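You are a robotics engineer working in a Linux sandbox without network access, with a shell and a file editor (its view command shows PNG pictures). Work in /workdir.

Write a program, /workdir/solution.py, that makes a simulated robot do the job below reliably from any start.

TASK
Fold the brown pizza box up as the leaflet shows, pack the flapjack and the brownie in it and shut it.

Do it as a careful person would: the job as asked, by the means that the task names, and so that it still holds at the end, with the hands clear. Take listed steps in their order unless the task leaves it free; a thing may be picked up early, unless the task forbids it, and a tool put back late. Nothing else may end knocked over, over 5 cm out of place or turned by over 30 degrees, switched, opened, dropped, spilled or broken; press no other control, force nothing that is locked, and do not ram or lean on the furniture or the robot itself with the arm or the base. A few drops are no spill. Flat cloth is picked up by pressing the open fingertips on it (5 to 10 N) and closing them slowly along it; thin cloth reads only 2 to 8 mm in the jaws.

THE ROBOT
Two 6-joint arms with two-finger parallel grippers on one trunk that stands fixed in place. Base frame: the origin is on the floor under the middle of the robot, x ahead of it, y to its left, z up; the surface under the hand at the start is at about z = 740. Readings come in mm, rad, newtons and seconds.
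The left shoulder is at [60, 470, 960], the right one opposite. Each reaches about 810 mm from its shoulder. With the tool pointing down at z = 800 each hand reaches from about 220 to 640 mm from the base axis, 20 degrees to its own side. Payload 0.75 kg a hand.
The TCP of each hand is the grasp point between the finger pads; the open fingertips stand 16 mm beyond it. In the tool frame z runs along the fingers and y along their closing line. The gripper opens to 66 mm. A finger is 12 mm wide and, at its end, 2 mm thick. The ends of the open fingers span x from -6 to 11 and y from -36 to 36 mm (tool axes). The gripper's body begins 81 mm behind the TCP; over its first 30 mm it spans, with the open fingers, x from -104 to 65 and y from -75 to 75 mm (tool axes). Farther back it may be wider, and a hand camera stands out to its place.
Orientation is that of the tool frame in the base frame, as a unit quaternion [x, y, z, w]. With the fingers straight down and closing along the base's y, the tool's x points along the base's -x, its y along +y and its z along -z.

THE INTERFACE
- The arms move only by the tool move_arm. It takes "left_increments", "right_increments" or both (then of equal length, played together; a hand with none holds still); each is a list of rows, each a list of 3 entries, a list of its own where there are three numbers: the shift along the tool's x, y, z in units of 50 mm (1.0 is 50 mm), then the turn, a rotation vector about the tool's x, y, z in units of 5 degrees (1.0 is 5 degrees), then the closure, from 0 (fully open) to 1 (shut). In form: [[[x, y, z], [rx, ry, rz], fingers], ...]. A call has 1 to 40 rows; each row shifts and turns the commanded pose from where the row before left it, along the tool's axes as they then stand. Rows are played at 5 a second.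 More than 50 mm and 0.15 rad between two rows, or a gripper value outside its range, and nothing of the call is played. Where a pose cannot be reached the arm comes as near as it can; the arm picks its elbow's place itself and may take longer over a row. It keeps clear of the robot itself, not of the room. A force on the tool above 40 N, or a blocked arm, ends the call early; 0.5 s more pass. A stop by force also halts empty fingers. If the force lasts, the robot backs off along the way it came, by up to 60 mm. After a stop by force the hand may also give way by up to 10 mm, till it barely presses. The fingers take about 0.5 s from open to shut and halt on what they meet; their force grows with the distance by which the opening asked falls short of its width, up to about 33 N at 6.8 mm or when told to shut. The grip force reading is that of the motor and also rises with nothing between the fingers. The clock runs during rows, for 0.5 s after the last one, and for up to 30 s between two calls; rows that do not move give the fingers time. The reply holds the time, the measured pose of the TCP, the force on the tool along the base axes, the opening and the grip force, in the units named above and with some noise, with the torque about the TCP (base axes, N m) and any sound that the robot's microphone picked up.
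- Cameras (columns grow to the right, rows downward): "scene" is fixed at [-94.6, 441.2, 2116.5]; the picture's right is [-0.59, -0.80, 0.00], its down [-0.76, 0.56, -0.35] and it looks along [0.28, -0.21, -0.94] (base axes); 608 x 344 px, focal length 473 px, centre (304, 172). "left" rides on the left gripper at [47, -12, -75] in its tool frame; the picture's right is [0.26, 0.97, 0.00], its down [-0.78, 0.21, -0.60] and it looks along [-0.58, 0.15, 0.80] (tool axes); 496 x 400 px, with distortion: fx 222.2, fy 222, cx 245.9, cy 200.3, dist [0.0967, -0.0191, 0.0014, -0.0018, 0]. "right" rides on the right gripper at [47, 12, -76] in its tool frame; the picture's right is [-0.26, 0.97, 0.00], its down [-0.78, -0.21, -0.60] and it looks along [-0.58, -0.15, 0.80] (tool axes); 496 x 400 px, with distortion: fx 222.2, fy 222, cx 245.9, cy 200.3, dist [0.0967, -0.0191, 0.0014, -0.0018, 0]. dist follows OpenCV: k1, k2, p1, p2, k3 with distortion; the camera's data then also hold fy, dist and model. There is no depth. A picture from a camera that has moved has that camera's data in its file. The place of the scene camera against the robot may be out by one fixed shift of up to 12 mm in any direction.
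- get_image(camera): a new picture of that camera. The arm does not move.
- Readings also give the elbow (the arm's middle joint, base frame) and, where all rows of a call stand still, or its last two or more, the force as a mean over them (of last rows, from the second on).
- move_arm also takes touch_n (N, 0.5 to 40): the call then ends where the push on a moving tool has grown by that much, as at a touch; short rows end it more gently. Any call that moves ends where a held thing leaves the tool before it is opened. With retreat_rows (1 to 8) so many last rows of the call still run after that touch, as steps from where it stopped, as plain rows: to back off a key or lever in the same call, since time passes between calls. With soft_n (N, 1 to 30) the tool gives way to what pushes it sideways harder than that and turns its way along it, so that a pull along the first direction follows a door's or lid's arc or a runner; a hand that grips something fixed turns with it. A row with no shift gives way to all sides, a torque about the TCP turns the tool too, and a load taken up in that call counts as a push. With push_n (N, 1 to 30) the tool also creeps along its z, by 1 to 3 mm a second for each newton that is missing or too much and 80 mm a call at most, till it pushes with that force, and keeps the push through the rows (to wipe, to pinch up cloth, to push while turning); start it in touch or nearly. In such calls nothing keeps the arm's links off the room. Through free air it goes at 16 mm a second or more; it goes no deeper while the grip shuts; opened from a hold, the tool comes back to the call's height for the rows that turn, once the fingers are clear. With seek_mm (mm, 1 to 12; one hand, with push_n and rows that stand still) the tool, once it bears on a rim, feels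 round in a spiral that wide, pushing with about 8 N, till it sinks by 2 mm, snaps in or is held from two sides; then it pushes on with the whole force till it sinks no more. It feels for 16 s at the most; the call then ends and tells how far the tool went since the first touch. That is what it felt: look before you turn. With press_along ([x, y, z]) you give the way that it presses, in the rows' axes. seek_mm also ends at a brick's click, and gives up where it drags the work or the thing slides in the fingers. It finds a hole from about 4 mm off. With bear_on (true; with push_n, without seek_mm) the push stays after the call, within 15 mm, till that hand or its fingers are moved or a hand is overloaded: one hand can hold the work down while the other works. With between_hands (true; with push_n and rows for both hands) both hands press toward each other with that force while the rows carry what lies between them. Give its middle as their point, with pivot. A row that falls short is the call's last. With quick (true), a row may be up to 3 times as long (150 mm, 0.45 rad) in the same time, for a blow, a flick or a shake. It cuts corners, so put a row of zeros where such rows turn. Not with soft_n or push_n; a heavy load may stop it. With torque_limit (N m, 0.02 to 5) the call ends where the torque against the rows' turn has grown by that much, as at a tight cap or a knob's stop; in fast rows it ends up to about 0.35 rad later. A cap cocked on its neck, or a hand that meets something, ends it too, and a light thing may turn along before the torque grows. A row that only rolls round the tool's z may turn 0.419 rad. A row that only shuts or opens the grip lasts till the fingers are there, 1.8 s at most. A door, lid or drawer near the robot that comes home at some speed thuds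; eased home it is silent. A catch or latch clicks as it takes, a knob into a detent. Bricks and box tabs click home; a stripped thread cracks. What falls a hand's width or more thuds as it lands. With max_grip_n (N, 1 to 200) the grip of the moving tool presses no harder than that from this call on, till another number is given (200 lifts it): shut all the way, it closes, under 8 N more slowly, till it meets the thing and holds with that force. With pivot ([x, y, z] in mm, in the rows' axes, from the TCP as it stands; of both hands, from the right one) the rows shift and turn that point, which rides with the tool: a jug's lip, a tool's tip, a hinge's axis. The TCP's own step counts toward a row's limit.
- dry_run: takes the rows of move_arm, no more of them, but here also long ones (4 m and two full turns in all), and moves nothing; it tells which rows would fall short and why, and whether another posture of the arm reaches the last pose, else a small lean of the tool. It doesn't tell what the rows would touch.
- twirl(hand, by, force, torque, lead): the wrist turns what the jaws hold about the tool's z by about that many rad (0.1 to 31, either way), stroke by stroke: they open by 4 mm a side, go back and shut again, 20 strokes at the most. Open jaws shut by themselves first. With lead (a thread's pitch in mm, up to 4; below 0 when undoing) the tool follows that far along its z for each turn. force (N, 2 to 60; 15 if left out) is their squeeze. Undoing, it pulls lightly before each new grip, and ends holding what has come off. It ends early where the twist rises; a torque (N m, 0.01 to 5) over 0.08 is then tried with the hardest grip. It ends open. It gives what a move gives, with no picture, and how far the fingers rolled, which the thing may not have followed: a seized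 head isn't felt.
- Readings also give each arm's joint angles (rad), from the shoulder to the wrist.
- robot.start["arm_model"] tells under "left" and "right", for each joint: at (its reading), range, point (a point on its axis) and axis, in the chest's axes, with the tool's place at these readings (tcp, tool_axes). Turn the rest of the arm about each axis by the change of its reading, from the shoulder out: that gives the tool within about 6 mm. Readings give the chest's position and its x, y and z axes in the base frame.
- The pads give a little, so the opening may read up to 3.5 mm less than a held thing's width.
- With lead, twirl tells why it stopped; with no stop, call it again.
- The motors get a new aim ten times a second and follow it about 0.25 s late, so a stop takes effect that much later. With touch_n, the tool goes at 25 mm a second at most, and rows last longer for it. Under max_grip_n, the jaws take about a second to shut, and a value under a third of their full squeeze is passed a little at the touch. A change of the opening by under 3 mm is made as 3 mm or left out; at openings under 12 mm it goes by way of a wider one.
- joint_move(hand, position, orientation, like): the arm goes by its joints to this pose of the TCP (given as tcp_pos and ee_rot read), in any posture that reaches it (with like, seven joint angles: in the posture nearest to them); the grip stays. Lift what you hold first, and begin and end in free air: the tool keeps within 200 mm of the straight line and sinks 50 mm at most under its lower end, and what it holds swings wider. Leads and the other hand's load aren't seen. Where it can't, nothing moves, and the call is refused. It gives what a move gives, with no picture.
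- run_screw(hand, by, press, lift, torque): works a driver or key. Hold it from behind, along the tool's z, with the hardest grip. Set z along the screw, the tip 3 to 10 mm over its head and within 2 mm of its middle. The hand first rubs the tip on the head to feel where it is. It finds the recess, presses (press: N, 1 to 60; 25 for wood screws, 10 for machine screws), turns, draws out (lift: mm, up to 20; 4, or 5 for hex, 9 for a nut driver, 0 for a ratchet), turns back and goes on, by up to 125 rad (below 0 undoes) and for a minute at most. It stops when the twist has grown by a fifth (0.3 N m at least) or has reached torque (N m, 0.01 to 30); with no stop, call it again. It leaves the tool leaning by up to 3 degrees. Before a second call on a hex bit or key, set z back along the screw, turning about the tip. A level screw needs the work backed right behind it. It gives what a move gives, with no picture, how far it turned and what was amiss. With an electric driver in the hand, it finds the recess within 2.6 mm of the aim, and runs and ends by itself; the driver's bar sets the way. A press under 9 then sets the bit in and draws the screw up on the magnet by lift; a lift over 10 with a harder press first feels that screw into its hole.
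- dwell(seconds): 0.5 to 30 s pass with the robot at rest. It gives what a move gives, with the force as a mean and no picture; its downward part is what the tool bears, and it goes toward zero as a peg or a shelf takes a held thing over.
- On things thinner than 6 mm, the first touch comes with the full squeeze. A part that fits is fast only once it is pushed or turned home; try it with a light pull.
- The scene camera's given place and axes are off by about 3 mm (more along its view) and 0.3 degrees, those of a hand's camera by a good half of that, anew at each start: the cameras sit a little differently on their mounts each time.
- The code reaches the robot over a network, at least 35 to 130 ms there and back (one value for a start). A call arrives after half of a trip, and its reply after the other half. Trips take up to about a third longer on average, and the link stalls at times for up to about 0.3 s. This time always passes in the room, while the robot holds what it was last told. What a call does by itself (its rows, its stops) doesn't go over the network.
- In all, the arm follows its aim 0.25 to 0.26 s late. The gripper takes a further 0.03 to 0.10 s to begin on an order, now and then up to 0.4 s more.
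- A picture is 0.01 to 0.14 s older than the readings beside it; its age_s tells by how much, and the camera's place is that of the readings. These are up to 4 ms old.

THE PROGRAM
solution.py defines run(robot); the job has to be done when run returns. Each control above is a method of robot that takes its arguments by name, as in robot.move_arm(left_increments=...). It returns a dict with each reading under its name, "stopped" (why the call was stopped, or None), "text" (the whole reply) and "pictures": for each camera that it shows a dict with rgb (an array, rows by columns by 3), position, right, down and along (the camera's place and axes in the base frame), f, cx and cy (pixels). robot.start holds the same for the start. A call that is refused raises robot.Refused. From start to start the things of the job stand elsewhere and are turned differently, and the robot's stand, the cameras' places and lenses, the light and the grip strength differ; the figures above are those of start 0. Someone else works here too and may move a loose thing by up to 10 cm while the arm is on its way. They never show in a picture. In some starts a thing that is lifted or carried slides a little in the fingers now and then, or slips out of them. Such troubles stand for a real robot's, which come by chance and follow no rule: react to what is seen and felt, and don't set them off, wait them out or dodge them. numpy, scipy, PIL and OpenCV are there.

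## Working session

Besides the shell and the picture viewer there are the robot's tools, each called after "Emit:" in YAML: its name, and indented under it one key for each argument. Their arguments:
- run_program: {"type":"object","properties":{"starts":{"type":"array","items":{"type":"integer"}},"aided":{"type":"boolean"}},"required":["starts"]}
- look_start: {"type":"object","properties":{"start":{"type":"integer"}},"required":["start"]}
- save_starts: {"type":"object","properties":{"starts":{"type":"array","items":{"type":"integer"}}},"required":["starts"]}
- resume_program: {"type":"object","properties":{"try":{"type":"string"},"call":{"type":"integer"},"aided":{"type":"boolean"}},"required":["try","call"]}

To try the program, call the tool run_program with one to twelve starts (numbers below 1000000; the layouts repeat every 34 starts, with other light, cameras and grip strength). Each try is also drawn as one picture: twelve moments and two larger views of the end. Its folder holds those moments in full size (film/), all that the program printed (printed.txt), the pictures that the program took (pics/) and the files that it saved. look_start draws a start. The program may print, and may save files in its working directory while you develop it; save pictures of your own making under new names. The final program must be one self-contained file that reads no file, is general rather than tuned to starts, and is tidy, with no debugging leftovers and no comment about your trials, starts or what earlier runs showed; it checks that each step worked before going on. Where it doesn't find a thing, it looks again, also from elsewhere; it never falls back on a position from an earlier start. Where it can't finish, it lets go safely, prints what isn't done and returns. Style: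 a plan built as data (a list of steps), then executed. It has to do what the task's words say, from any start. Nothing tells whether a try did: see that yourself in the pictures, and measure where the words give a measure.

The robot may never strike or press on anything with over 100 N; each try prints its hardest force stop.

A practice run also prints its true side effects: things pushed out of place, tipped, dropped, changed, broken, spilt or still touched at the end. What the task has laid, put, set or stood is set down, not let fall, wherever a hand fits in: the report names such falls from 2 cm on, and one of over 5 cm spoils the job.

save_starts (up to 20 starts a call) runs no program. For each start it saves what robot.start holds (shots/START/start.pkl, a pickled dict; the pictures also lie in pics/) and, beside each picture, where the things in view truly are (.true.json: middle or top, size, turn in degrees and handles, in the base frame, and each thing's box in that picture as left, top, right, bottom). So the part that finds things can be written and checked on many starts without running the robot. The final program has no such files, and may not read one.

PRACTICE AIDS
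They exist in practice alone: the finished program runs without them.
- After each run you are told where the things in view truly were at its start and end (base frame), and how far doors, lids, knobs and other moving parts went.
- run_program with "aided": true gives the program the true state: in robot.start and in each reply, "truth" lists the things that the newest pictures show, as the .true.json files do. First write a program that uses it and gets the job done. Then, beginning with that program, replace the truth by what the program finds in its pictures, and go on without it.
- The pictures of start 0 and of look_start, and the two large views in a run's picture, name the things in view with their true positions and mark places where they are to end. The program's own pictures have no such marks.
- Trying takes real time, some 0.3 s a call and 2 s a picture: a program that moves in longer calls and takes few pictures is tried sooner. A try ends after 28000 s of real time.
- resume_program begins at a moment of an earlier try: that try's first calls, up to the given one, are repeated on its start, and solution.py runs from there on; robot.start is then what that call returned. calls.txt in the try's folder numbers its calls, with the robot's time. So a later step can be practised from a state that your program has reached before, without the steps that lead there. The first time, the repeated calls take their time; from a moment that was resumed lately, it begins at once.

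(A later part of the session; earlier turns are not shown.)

```bash
cd /workdir; for r in 029 032 033; do echo "== $r"; sed -n '/^def run/,$p' runs/${r}_start12/solution.py | cut -c1-260; done; tail -32 runs/032_start12/log.txt | sed 's/  */ /g; s/ [rl][bf]e=[0-9]*//g; s/F \[[^]]*\]//; s/\[3[0-9. ,]*\] yaw[-0-9.]*//' | cut -c1-110 | tail -22;  sed 's/  */ /g; s/ [rl][bf]e=[0-9]*//g; s/F \[[^]]*\]//' runs/033_start12/log.txt | cut -c1-130
```

```text
== 029
def run(robot):
    x=X(robot);g=x.g;L,R=g.L,g.R;x.look('scene','left')
    x.up(L);x.hold(L,0,170,-70,40,f=15);x.look('scene','left')
    x.twist(R,-1,-1,1,wall=90,t0=-25,top=138);x.look('scene','right')
    x.twist(R,1,-1,-1,wall=90,t0=-35,top=138);x.look('scene','right')
    x.park(L);x.hold(R,0,-120,60,30,f=15);x.look('scene','right')
    x.twist(L,-1,1,-1,wall=90,t0=-25,top=138);x.look('scene','left')
    x.twist(L,1,1,1,wall=90,t0=-35,top=138);x.look('scene','left')
    x.park(R);x.park(L);x.look('scene','left','right');x.show('ears',R)
    x.hold(L,0,30,-90,25,-90,f=26,side=(0,-8));x.look('scene','left','right')
    x.front(R,-25,1)
    x.roll(R,-10,1)
== 032
def run(robot):
    x=X(robot);g=x.g;L,R=g.L,g.R;x.look('scene','left','right')
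    x.front(R,L,-10,1)
    x.roll(R,-10,1)
== 033
def run(robot):
    x=X(robot);g=x.g;L,R=g.L,g.R;x.look('scene','left','right');R.grip=.4
    x.F=F=x.B@hinge(0,-91.5,90);G=lambda xx,z,lean:F@T([xx,0,z],leaning(lean,-10,1))
    g.go(R,G(13,27,0),G(13,27,0),grip=.55);x.show(f'light {R.width}',R)
    x.park(L)
    g.go(R,G(7,24,-15),mm=3);x.show(f'tilt {R.width}',R)
    for k in range(2):
        g.go(R,R.goal,R.goal,R.goal,grip=1,load=[0,0,-4]);x.show(f'sq {R.width}',R)
        for lean,xx in ((-10,5),(-5,4),(0,3.5),(4,3.5),(-5,3),(-12,1)):
            g.go(R,G(xx,24,lean));x.show(f'lean {lean} {R.width}',R)
    g.go(R,G(3.5,24,0),load=[0,0,0]);g.go(R,R.goal,R.goal,R.goal,grip=.6);x.up(R,110);x.look('scene','left','right');x.show('free',R)
353.8 under [-95.1 1.2 16.8]   tilt6 RS=90 LS=87 BW=1 LID=1 
358.4 down [-94.1 0.6 17.8]   tilt4 RS=90 LS=91 BW=2 FW=3 IW=3 WT=3 LID=2 
366.0 held [-93.5 -0.5 19.1]   RS=90 LS=90 FW=12 IW=5 WT=6 
369.2 75 [-27.5 -2.1 84.8]   RS=86 LS=85 FW=70 IW=5 WT=6 
373.7 92 [ 1.2 -2.3 89. ]   RS=86 LS=85 FW=90 IW=4 WT=5 
376.5 free [-151.5 -1.4 139.4]   RS=86 LS=85 FW=48 IW=1 WT=1 
378.0 roll -110 140 66 [-111.6 -0.6 140.1]   RS=86 LS=85 FW=48 IW=1 WT=1 
380.4 roll -95 70 66 [-97.2 2.1 68.7]   RS=86 LS=85 FW=48 IW=1 WT=1 
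382.2 roll -50 75 66 [-47.3 0. 76.2]   RS=86 LS=85 FW=66 IW=2 WT=2 
383.9 roll -3 83 66 [-0.3 1.2 84.3]   RS=86 LS=85 FW=90 IW=3 WT=4 
384.9 roll 8 81 66 [10.5 1. 81.8]   RS=86 LS=85 FW=91 IW=11 WT=19 
385.9 roll 15 77 66 [17.7 0.8 77. ]   RS=86 LS=85 FW=91 IW=11 WT=38 
386.9 roll 21 71 66 [23. 1. 69.4]   RS=86 LS=85 FW=91 IW=11 WT=58 
387.8 roll 24 63 66 [25.1 0.7 63.2]   RS=86 LS=85 FW=91 IW=15 WT=69 
388.8 roll 24 54 66 [26.2 -0. 58.3]   RS=86 LS=86 FW=91 IW=35 WT=64 
389.8 roll 21 47 66 [20.6 0.1 45. ]   RS=89 LS=89 FW=88 IW=48 WT=87 
390.7 roll 28 36 66 [29.5 0.8 36.9]   RS=90 LS=90 FW=88 IW=46 WT=89 
391.5 roll 28 28 66 [30.9 0.7 29.2]   RS=90 LS=90 FW=88 IW=46 WT=95 
392.9 half [13. 0.3 27.3]   RS=90 LS=90 FW=88 IW=46 WT=95 
394.2 squeezed [ 8. 0.3 26.8]   RS=90 LS=90 FW=89 IW=67 WT=94 
18.6
397.8 rolled [ 4.4 -0.6 100.4]   RS=90 LS=90 FW=52 IW=32 WT=54 
394.0 light 28.8 [12.3 -0.3 23.4]  [379.0, 38.0] yaw1.0 RS=90 LS=90 FW=89 IW=54 WT=97 
399.6 tilt 30.3 [ 7.9 -0.2 21.2]  [378.0, 38.0] yaw2.0 RS=90 LS=90 FW=89 IW=64 WT=97 
400.8 sq 13.8 [ 8.2 -2.3 22. ]  [379.0, 45.0] yaw2.0 RS=90 LS=90 FW=90 IW=110 WT=70 
402.0 lean -10 10.0 [ 7.1 1. 22.1]  [377.0, 42.0, 742.0] yaw1.0 RS=90 LS=90 FW=90 IW=109 WT=71 
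402.8 lean -5 8.8 [ 4.9 2. 21. ]  [376.0, 40.0] yaw1.0 RS=90 LS=90 FW=90 IW=109 WT=71 
403.6 lean 0 8.4 [ 4.1 2.2 20.9]  [375.0, 38.0, 742.0] yaw2.0 RS=90 LS=90 FW=90 IW=109 WT=71 
404.3 lean 4 8.2 [ 2.4 2.5 21. ]  [375.0, 38.0, 747.0] yaw2.0 tilt3 RS=90 LS=90 BW=-2 FW=90 IW=109 WT=71 LID=-1 
405.3 lean -5 9.0 [ 0.9 1.4 20.4]  [377.0, 35.0] yaw1.0 RS=90 LS=90 FW=90 IW=102 WT=78 
406.3 lean -12 11.2 [ 1. -1.4 21.2]  [379.0, 37.0, 742.0] yaw2.0 RS=90 LS=90 FW=90 IW=100 WT=80 
407.5 sq 11.5 [ 1.2 -1.5 21. ]  [379.0, 37.0, 742.0] yaw2.0 RS=90 LS=90 FW=90 IW=100 WT=80 
408.4 lean -10 10.3 [ 3.3 -0.8 21.2]  [379.0, 38.0, 742.0] yaw2.0 tilt1 RS=90 LS=90 BW=1 FW=90 IW=100 WT=80 
409.2 lean -5 9.0 [ 3.1 0.4 19.3]  [378.0, 38.0] yaw1.0 RS=90 LS=90 FW=90 IW=100 WT=80 
410.0 lean 0 8.5 [ 2.4 1.1 18.8]  [377.0, 37.0, 742.0] yaw1.0 RS=90 LS=90 FW=90 IW=100 WT=80 
410.7 lean 4 8.5 [ 1.6 1.1 19.1]  [377.0, 37.0, 746.0] yaw1.0 tilt3 RS=90 LS=90 BW=-2 FW=90 IW=100 WT=80 LID=-1 
411.7 lean -5 8.8 [ 0.3 -0.3 18.3]  [378.0, 35.0] yaw1.0 RS=90 LS=90 FW=90 IW=100 WT=80 
412.7 lean -12 11.1 [ 1.4 -2.5 22. ]  [380.0, 37.0, 744.0] yaw2.0 tilt1 RS=90 LS=90 BW=1 FW=90 IW=100 WT=80 
417.6 free [ 2.2 -1. 102.4]  [377.0, 35.0, 742.0] yaw1.0 RS=90 LS=90 FW=90 IW=99 WT=80 
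```

```bash
cd /workdir; ls; ls dev src; wc -l src/* dev/*.py
```

```text
dev
log.txt
pics
py
runs
shots
solution.py
src
start0
dev:
arm.py
b.sh
base.py
exp.py
flatfit.py
kin.py
lg.sh
lib.py
mk.sh
mont.py
off.py
ops0.py
sub.py
util.py

src:
a_geometry.py
b_arm.py
c_box.py
d_vision.py
e_rig.py
   110 src/a_geometry.py
   176 src/b_arm.py
   131 src/c_box.py
   305 src/d_vision.py
   138 src/e_rig.py
    64 dev/arm.py
     9 dev/base.py
    21 dev/exp.py
    55 dev/flatfit.py
    60 dev/kin.py
   860 dev/lib.py
    17 dev/mont.py
    28 dev/off.py
   277 dev/ops0.py
     3 dev/sub.py
    20 dev/util.py
  2274 total
```

```bash
cd /workdir; cat src/a_geometry.py src/b_arm.py
```

```text
"""Fold the pizza box as its leaflet shows, pack the two bars in it and shut it.

Lengths are in mm, angles in degrees, forces in N. Poses are 4 x 4 matrices.
"""
import itertools
from dataclasses import dataclass, field, replace

import cv2
import numpy as np
from scipy import ndimage, optimize
from scipy.spatial.distance import cdist
from scipy.spatial.transform import Rotation

TABLE = 740.0                          # height of the table top
PLATE_FRONT, PLATE_TOP = 175.0, 850.0  # the robot's mounting plate, with the room that it keeps round it


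class Trouble(Exception):
    """A step did not work."""


# ---------------------------------------------------------------- geometry

inv = np.linalg.inv
norm = np.linalg.norm


def sin(degrees):
    return np.sin(np.radians(degrees))


def cos(degrees):
    return np.cos(np.radians(degrees))


def atan(y, x):
    return np.degrees(np.arctan2(y, x))


def acos(x):
    return np.degrees(np.arccos(np.clip(x, -1, 1)))


def wrap(degrees, period=360):
    return (degrees + period / 2) % period - period / 2


def unit(v):
    return v / (norm(v, axis=-1, keepdims=True) + 1e-12)


def shift(x=0.0, y=0.0, z=0.0):
    xyz = np.stack(np.broadcast_arrays(x, y, z), -1)
    m = np.tile(np.eye(4), xyz.shape[:-1] + (1, 1))
    m[..., :3, 3] = xyz
    return m


def turn(axis, degrees):
    i, j = {'x': (1, 2), 'y': (2, 0), 'z': (0, 1)}[axis]
    m = np.tile(np.eye(4), np.shape(degrees) + (1, 1))
    m[..., i, i] = m[..., j, j] = cos(degrees)
    m[..., j, i] = sin(degrees)
    m[..., i, j] = -m[..., j, i]
    return m


def frame(position, axes):
    m = shift(*position)
    m[:3, :3] = axes
    return m


def on_table(x, y, yaw):
    return shift(x, y, TABLE) @ turn('z', yaw)


def place_of(pose):
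    """x, y and yaw of a pose that lies on the table."""
    return np.array([pose[0, 3], pose[1, 3], atan(pose[1, 0], pose[0, 0])])


def from_vector(v):
    """The pose given by a shift and a rotation vector."""
    return frame(v[:3], Rotation.from_rotvec(v[3:], degrees=True).as_matrix())


def to_vector(pose):
    return np.r_[pose[:3, 3], Rotation.from_matrix(pose[:3, :3]).as_rotvec(degrees=True)]


def apply(pose, points):
    return points @ np.swapaxes(pose[..., :3, :3], -1, -2) + pose[..., None, :3, 3]


def between(a, b, mm, degrees):
    """Poses from just after a up to b, no farther apart than given."""
    v = to_vector(inv(a) @ b)
    count = int(np.ceil(max(norm(v[:3]) / mm, norm(v[3:]) / degrees, 1e-3)))
    return [a @ from_vector(v * k / count) for k in range(1, count + 1)]


def grid(*axes):
    return np.stack(np.meshgrid(*axes, indexing='ij'), -1).reshape(-1, len(axes)).astype(float)


def pointing(azimuth, tilt, roll=0.0):
    """Fingers lean toward the azimuth, away from straight down; at roll 0 the jaws close across that way."""
    return turn('z', azimuth) @ turn('y', 180 - tilt) @ turn('z', roll)


# ---------------------------------------------------------------- the arms

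OPEN = 66.0
TIP = shift(5, 0, 16)                  # between the finger ends, from the TCP; all hand poses are of this point
AXES = 'zyyzyz'
LIMITS = np.array([[-120, -95, 15, -168, 27, -168], [120, 63, 168, 168, 119, 168]])  # the wrist stays bent one way
REACH = 594.0                          # shoulder to wrist
SAG = np.array([0, -.15, -.17, -.34, -.17, 0])        # degrees per N m of the arm's own weight
GIVE = np.array([.63, .26, .27, .57, .54, 2.9])       # degrees per N m of load
PLAY = np.array([.24, .04, .14, .19, .17, .34])       # degrees by which friction holds a joint back ...
PLAY_PER_WEIGHT = np.array([0, .09, .13, 0, 0, 0])    # ... and more per N m that it bears

# The hand as balls (x, y, z, radius). The fingers' y counts from their pads.
FINGER_BALLS = np.array([[0, 1, -6, 6], [-2, 3, -22, 10], [-5, 6, -45, 16], [-8, 10, -72, 22]], float)
BODY_BALLS = np.array([[x, y, -115, 27] for x in (-21, 3) for y in (-55, -19, 19, 55)]
                      + [[42, y, -107, 24] for y in (-10, 10)]
                      + [[-62, 0, -142, 36], [-98, 0, -142, 36]]
                      + [[-8, 0, z, 38] for z in (-160, -195, -228)], float)
FOREARM_BALLS = np.array([[0, 0, z, 36] for z in range(0, 290, 40)], float)
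UPPER_ARM_BALLS = 5


def hand_balls(gap):
    finger = FINGER_BALLS + [0, gap / 2, 0, 0]
    return np.vstack([finger, finger * [1, -1, 1, 1], BODY_BALLS])


def placed(pose, balls):
    centres = apply(pose, balls[:, :3])
    return np.concatenate([centres, np.broadcast_to(balls[:, 3:], centres.shape[:-1] + (1,))], -1)


def apart(a, b):
    """The gap between each of the balls a and the nearest of the balls b."""
    flat = a.reshape(-1, 4)
    return ((cdist(flat[:, :3], b[:, :3]) - b[:, 3]).min(1) - flat[:, 3]).reshape(a.shape[:-1])


@dataclass
class Way:
    """A waypoint of one hand."""
    pose: np.ndarray
    gap: float = OPEN
    load: tuple = (0, 0, 0)            # the force that the fingers are to exert there
    pace: float = 20                   # mm a row
    rest: int = 0                      # rows to stand still there

    def within(self, pose):
        return replace(self, pose=pose @ self.pose, load=pose[:3, :3] @ self.load)


class Arm:
    """Kinematics and compliance of one arm. Joint angles are true ones, and alike for both sides."""

    def __init__(self, name, start):
        self.name = name
        self.side = 1 if name == 'left' else -1
        model = start['arm_model'][name]
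        point = np.array(model['point'])
        self.shoulder = point[1] + np.round(start['chest position'])
        upper = point[3] - point[1]
        self.upper, self.fore = norm(upper), norm(point[5] - point[3])
        self.bend = atan(norm(upper[:2]), upper[2]) - np.degrees(model['at'][1])
        self.hand = shift(z=norm(model['tcp'] - point[5])) @ TIP
        self.offset = np.zeros(6)      # true minus read joint angles
        self.seat = np.eye(4)          # takes the arm from where it should be mounted to where it is
        self.lean = np.zeros(6)        # the way that each joint last turned
        self.load = np.zeros(3)
        self.read(start)
        self.gap = OPEN if self.width > OPEN - 3 else self.width
        self.mount = inv(self.read_tip) @ camera_pose(start['pictures'][name])   # as the robot takes it to be
        self.camera = self.mount       # as it is found to be
        self.sync()

    def frames(self, q):
        """The frames of the six joints and of the fingertips."""
        links = [shift(), shift(self.upper * sin(self.bend), 0, self.upper * cos(self.bend)),
                 shift(z=self.fore), shift(), shift(), self.hand]
        frames = [self.seat @ shift(*self.shoulder)]
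        for j, link in enumerate(links):
            joint = frames.pop() @ turn(AXES[j], q[..., j])
            frames += [joint, joint @ link]
        return frames

    def forward(self, q):
        return self.frames(q)[-1]

    def solve(self, tip):
        """Joint angles for these poses, and how far inside the arm's range they lie (about in mm)."""
        wrist = inv(self.seat) @ tip @ inv(self.hand)
        w = wrist[..., :3, 3] - self.shoulder
        out, far = norm(w[..., :2], axis=-1), norm(w, axis=-1)
        azimuth, rise = atan(w[..., 1], w[..., 0]), atan(w[..., 2], out)
        excess = self.upper ** 2 - self.fore ** 2
        lift = 90 - self.bend - rise - acos((far ** 2 + excess) / (2 * self.upper * far))
        pitch = 90 - rise + acos((far ** 2 - excess) / (2 * self.fore * far))
        m = turn('y', -pitch) @ turn('z', -azimuth) @ wrist
        q = np.stack([azimuth, lift, pitch - lift, atan(m[..., 1, 2], m[..., 0, 2]),
                      acos(m[..., 2, 2]), atan(m[..., 2, 1], -m[..., 2, 0])], -1)
        return q, np.minimum(self.slack(q), np.minimum(REACH - far, out - 170))

    @staticmethod
    def slack(q):
        housing = np.maximum(88 - q[..., 4], 125 - np.abs(q[..., 5]))   # it meets the forearm
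        return 2 * np.minimum(np.minimum(q - LIMITS[0], LIMITS[1] - q).min(-1), housing)

    def balls(self, q, gap):
        """The hand, then forearm and upper arm, as balls."""
        frames = self.frames(q)
        upper = np.array([[0, 0, z, 45] for z in np.linspace(0, self.upper, UPPER_ARM_BALLS)])
        return np.concatenate([placed(frames[-1], hand_balls(gap)), placed(frames[2], FOREARM_BALLS),
                               placed(frames[1], upper)], -2)

    def read(self, reply):
        axes = Rotation.from_quat(reply[self.name + '_ee_rot']).as_matrix()
        self.read_tip = frame(reply[self.name + '_tcp_pos'], axes) @ TIP
        self.q = self.solve(self.seat @ self.read_tip)[0] + self.offset
        self.tip = self.forward(self.q)
        self.width = reply[self.name + '_grip_width']

    def sync(self):
        """Take the place that the unloaded arm has got to as the one that it was sent to."""
        self.goal, self.load = self.q, np.zeros(3)
        self.sent = self.command(self.goal)

    def command(self, q):
        """The TCP pose to ask for, so that the soft joints come to rest at q under the present load."""
        frames = self.frames(q)
        at = np.array([f[:3, 3] for f in frames])
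        axes = np.array([f[:3, 'xyz'.index(a)] for f, a in zip(frames, AXES)])

        def torque(point, force, joints):
            return (np.cross(point - at[:6], force) * axes).sum(1) * (np.arange(6) < joints) / 1000

        weight = (torque((at[1] + at[2]) / 2, [0, 0, -7.8], 2) + torque((at[2] + at[3]) / 2, [0, 0, -7.8], 4)
                  + torque(apply(frames[6], np.array([[-5, 0, -136]]))[0], [0, 0, -8.8], 6))
        ahead = SAG * weight + GIVE * torque(at[6], self.load, 6) + self.lean * (PLAY + PLAY_PER_WEIGHT * abs(weight))
        return inv(self.seat) @ self.forward(q - self.offset + ahead) @ inv(TIP)

    def rows_to(self, q):
        self.lean = np.clip(self.lean + (q - self.goal) / .11, -1, 1)
        self.goal, rows = q, []
        for pose in between(self.sent, self.command(q), 48, 8.3):
            step = to_vector(inv(self.sent) @ pose)
            rows.append([(step[:3] / 50).tolist(), (step[3:] / 5).tolist(), float(1 - self.gap / OPEN)])
            self.sent = pose
        return rows

    def rows(self, ways):
        """Rows for move_arm that lead through the waypoints on straight lines."""
        rows = []
        for way in ways:
            poses = between(self.forward(self.goal), way.pose, way.pace, 6)
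            loads = np.linspace(self.load, way.load, len(poses) + 1)[1:]
            self.gap = way.gap
            for pose, self.load in zip(poses, loads):
                q, slack = self.solve(pose)
                if slack < -10 or abs(q - self.goal).max() > 40:
                    raise Trouble(f'the {self.name} hand cannot reach')
                rows += self.rows_to(q)
            for _ in range(way.rest):
                rows += self.rows_to(self.goal)
        return rows

    def swing(self, a, b):
        """Joint angles on the straight way in joint space from just after a up to b."""
        tips = self.forward(np.linspace(a, b, 9))[:, :3, 3]
        count = max(norm(np.diff(tips, axis=0), axis=1).max() * 8 / 44, norm(b - a) / 8.5, 1)
        return np.linspace(a, b, int(np.ceil(count)) + 1)[1:]


def camera_pose(picture):
    return frame(picture['position'], Rotation.from_matrix(
        np.array([picture['right'], picture['down'], picture['along']]).T).as_matrix())
```

```bash
cd /workdir; cat src/c_box.py src/e_rig.py
```

```text
# ---------------------------------------------------------------- the things
# Box frame: origin under the middle of the base, x to the right side wall, y toward the lid.

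CARD = 3.0


@dataclass
class Panel:
    outline: np.ndarray                # on the flat blank
    parent: str = ''
    hinge: tuple = (0, 0, 0)           # a point of the crease, and the way from the panel across it

    @property
    def crease(self):
        """A frame on the table under the crease, its x pointing away from the panel."""
        return shift(*self.hinge[:2]) @ turn('z', self.hinge[2])


def both_sides(half):
    return np.array(half + [(-x, y) for x, y in reversed(half)], float)


def blank_panels():
    panels = {
        'base': Panel(both_sides([(86.5, -91.5), (86.5, 91.5)])),
        'front wall': Panel(both_sides([(88, -148.5), (88, -91.5)]), 'base', (0, -91.5, 90)),
        'wall top': Panel(both_sides([(84.2, -155.4), (84.2, -148.5)]), 'front wall', (0, -148.5, 90)),
        'inner wall': Panel(both_sides([(34, -211.5), (35, -214.5), (63, -214.5), (64, -211.5), (81.4, -211.5),
                                        (84.2, -155.4)]), 'wall top', (0, -155.4, 90)),
        'back wall': Panel(both_sides([(88, 91.5), (88, 148.5)]), 'base', (0, 91.5, -90)),
        'lid': Panel(both_sides([(83.5, 148.5), (83.5, 322)]), 'back wall', (0, 148.5, -90)),
        'flap': Panel(both_sides([(78.3, 322), (66.4, 372)]), 'lid', (0, 322, -90)),
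    }
    wall = np.array([(86.5, -88.3), (144.2, -88.3), (144.2, 88.3), (86.5, 88.3)])
    ear = np.array([(89, 88.3), (142.4, 88.3), (142.4, 126.5), (132.5, 148.2), (89, 148.2)])
    wing = np.array([(82, 154), (92, 156.7), (104, 164.3), (115.5, 178.5), (124, 192.5), (132, 209.5), (132, 296.5),
                     (82, 316.3)])
    for side, u in (('right', 1), ('left', -1)):
        panels[f'{side} wall'] = Panel(wall * [u, 1], 'base', (86.5 * u, 0, 90 + 90 * u))
        panels[f'{side} wing'] = Panel(wing * [u, 1], 'lid', (82 * u, 250, 90 + 90 * u))
        for end, v in (('back', 1), ('front', -1)):
            panels[f'{side} {end} ear'] = Panel(ear * [u, v], f'{side} wall', (86.5 * u, 88.3 * v, -90 * v))
    return panels


def rim(outline, spacing, inset=0.0):
    """Points along an outline, and the way outward at each."""
    ahead = np.roll(outline, -1, 0)
    sense = np.sign((outline[:, 0] * ahead[:, 1] - outline[:, 1] * ahead[:, 0]).sum())
    points, normals = [], []
    for a, b in zip(outline, ahead):
        length, along = norm(b - a), unit(b - a)
        if length > 3 * inset:
            for s in np.linspace(inset, length - inset, int((length - 2 * inset) / spacing + 1.5)):
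                points.append(a + along * s)
                normals.append(sense * np.array([along[1], -along[0]]))
    return np.array(points), np.array(normals)


def with_column(points, value):
    return np.c_[points, np.broadcast_to(value, len(points))]


class Shape:
    """Flat panels joined by creases. Its state is x, y, yaw and one angle for each panel."""

    def __init__(self, panels, thickness):
        self.panels, self.thickness, self.names = panels, thickness, list(panels)
        self.pivots = [p.crease @ shift(z=thickness / 2) for p in panels.values()]
        rims = [rim(p.outline, 5, 3) for p in panels.values()]
        self.rim, self.normal = np.vstack([r[0] for r in rims]), np.vstack([r[1] for r in rims])
        self.owner = np.concatenate([np.full(len(r[0]), k) for k, r in enumerate(rims)])
        self.border = [rim(p.outline, 20)[0] for p in panels.values()]

    def parts(self, state):
        """For each panel, the pose that takes it from the flat blank to its place."""
        poses = {'': on_table(state[..., 0], state[..., 1], state[..., 2])}
        for k, ((name, panel), pivot) in enumerate(zip(self.panels.items(), self.pivots)):
            poses[name] = poses[panel.parent] @ pivot @ turn('y', state[..., 3 + k]) @ inv(pivot)
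        return np.stack([poses[name] for name in self.names], -3)

    def state(self, angles, place=(0, 0, 0)):
        return np.r_[place, [angles.get(name, 0.0) for name in self.names]]

    def balls(self, state):
        points = []
        for pose, border in zip(self.parts(state), self.border):
            middle = border.mean(0)
            for scale in (1, .65, .3) if np.ptp(border, axis=0).min() > 100 else (1,):
                points.append(apply(pose, with_column(middle + scale * (border - middle), self.thickness / 2)))
        return with_column(np.vstack(points), self.thickness / 2)


BOX = Shape(blank_panels(), CARD)
BAR = Shape({'bar': Panel(both_sides([(26, -62.5), (26, 62.5)]))}, 16.0)


class Thing:
    """What is believed about one thing: its state and the covariance of that."""

    def __init__(self, shape, place):
        self.shape, self.state = shape, shape.state({}, place)
        self.cov = np.eye(len(self.state)) * 1e-6

    @property
    def pose(self):
        return on_table(*self.state[:3])

    @property
    def angles(self):
        return dict(zip(self.shape.names, self.state[3:]))

    def spread(self, name):
        k = 3 + self.shape.names.index(name)
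        return np.sqrt(self.cov[k, k])

    def expect(self, index, value, spread):
        self.state[index] = value
        self.cov[index], self.cov[:, index] = 0, 0
        self.cov[index, index] = np.square(spread)

    def expect_place(self, place, mm, degrees):
        self.expect([0, 1, 2], place, [mm, mm, degrees])

    def expect_angle(self, name, angle, spread):
        self.expect(3 + self.shape.names.index(name), angle, spread)

    def balls(self):
        return self.shape.balls(self.state)


# ---------------------------------------------------------------- the room and moving about in it


class Room:
    """Where everything is."""

    def __init__(self, shoulders):
        self.shoulders = np.array(shoulders)
        self.leaflet = None            # a frame at the middle of its lower edge, x toward the wall
        self.edges = None              # the table's near and far edge (x) and its two ends (y) in that frame
        self.box, self.bars = None, []

    def clearance(self, balls):
        """The gap between each ball and the robot's mount, the leaflet and the wall."""
        x, y, z, r = np.moveaxis(balls, -1, 0)
        gap = np.maximum(x - PLATE_FRONT, z - PLATE_TOP)
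        aside = np.hypot(x - self.shoulders[0, 0], abs(y) - abs(self.shoulders[0, 1]))
        gap = np.minimum(gap, np.maximum(aside - 95, z - self.shoulders[0, 2] - 50))
        if self.leaflet is None:
            return np.minimum(gap, z - TABLE - LEAFLET_HEIGHT - 10) - r
        deep, along, high = np.moveaxis(apply(inv(self.leaflet), balls[..., :3]), -1, 0)
        board = np.maximum(high * sin(LEAFLET_LEAN) - deep * cos(LEAFLET_LEAN),
                           np.maximum(abs(along) - LEAFLET_WIDTH / 2, high - LEAFLET_HEIGHT))
        return np.minimum(gap, np.minimum(board - 10, self.edges[1] - deep)) - r

    def support(self, points):
        """How far inside the table's edges these points lie."""
        deep, along, _ = np.moveaxis(apply(inv(self.leaflet), points), -1, 0)
        near, far, right, left = self.edges
        return np.minimum(np.minimum(deep - near, far - deep), np.minimum(along - right, left - along))

    def loose_balls(self):
        return np.vstack([thing.balls() for thing in [self.box] + self.bars])


class Rig:
    """Both arms, their cameras and the room."""

    def __init__(self, robot):
        self.robot = robot
        self.arms = [Arm(name, robot.start) for name in ('left', 'right')]
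        self.room = Room([arm.shoulder for arm in self.arms])
        self.heard = ''

    def other(self, arm):
        return self.arms[arm is self.arms[0]]

    def take(self, reply):
        for arm in self.arms:
            arm.read(reply)
        self.heard += ''.join(line for line in reply['text'].splitlines() if line.startswith('heard'))
        if reply['stopped']:
            for arm in self.arms:
                arm.sync()
            raise Trouble(f"stopped: {reply['stopped']}")

    def play(self, rows, **options):
        """Play a list of rows for each arm, together."""
        count = max(map(len, rows.values()))
        for arm, own in rows.items():
            while len(own) < count:
                own += arm.rows_to(arm.goal)
        for k in range(0, count, 40):
            part = {arm.name + '_increments': own[k:k + 40] for arm, own in rows.items()}
            self.take(self.robot.move_arm(**part, **options))

    def go(self, arm, ways, within=np.eye(4), **options):
        self.play({arm: arm.rows([way.within(within) for way in ways])}, **options)

    def wait(self, seconds):
        self.take(self.robot.dwell(seconds=seconds))

    def look(self, arm=None):
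        name = arm.name if arm else 'scene'
        return View(self.robot.get_image(camera=name)['pictures'][name], arm)

    def room_for(self, arm, q, gap, load=None):
        """How near the arm, and the balls that it carries, come to anything at each of these postures."""
        balls, other = arm.balls(q, gap), self.other(arm)
        if load is not None:
            balls = np.concatenate([placed(arm.forward(q), load), balls], -2)
        near = apart(balls, other.balls(other.q, other.gap)) - 10
        outer = balls[..., :-UPPER_ARM_BALLS, :]
        things = np.minimum(apart(outer, self.room.loose_balls()), outer[..., 2] - outer[..., 3] - TABLE)
        return np.minimum(near.min(-1), np.minimum(things, self.room.clearance(outer)).min(-1))

    def route(self, arm, target, load=None):
        """A clear way in joint space to the target posture."""
        def raised(q, by):
            up, slack = arm.solve(shift(z=by) @ arm.forward(q))
            return up if slack > 0 else q - [0, by / 12, 0, 0, 0, 0]

        def through(vias):
            stops = [arm.goal, *vias, target]
            return np.vstack([arm.swing(a, b) for a, b in zip(stops, stops[1:])])

        start, middle = arm.goal, (arm.goal + target) / 2
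        random = np.random.default_rng(0)
        vias = [raised(middle, 60), raised(middle, 140), self.home(arm)]
        vias += list(np.clip(raised(middle, 140) + random.normal(size=(25, 6)) * [20, 15, 20, 30, 20, 50], *LIMITS))
        options = [[]] + [[via] for via in vias[:2]] + [[raised(start, h), raised(target, h)] for h in (50, 120)]
        options += [[raised(start, h), via, raised(target, h)] for via in vias for h in (0, 80)]
        needed = min(20, self.room_for(arm, np.array([start, target]), arm.gap, load).min() - 3)
        for vias in options:
            path = through(vias)
            if self.room_for(arm, path, arm.gap, load).min() >= needed and arm.slack(path).min() > -6:
                return path
        raise Trouble(f'no clear way for the {arm.name} hand')

    def travel(self, arm, target, gap=None, load=None):
        """Bring a hand through free air to a posture."""
        arm.gap = arm.gap if gap is None else gap
        self.play({arm: [row for q in self.route(arm, target, load) for row in arm.rows_to(q)]})
        arm.sync()

    def travel_to(self, arm, pose, gap=None, load=None):
        q, slack = arm.solve(pose)
        if slack < -10:
            raise Trouble(f'the {arm.name} hand cannot reach')
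        self.travel(arm, q, gap, load)

    @staticmethod
    def home(arm):
        return np.array([-10 * arm.side, -25, 95, 0, 85, 0])

    def go_home(self, arm):
        if abs(arm.goal - self.home(arm)).max() > 5:
            self.travel(arm, self.home(arm))

    def viewpoints(self, arm, target, distances, tilts):
        """Free postures in which the hand's camera has the target in view, clear of the fingers."""
        azimuth, tilt, roll, distance = grid(range(0, 360, 30), tilts, range(0, 360, 30), distances).T
        cameras = shift(*target) @ pointing(azimuth, tilt, roll) @ shift(z=-distance) @ turn('x', -14)
        q, slack = arm.solve(cameras @ inv(arm.camera))
        q = q[slack > 10]
        return q[self.room_for(arm, q, OPEN) > 25] if len(q) else q
```

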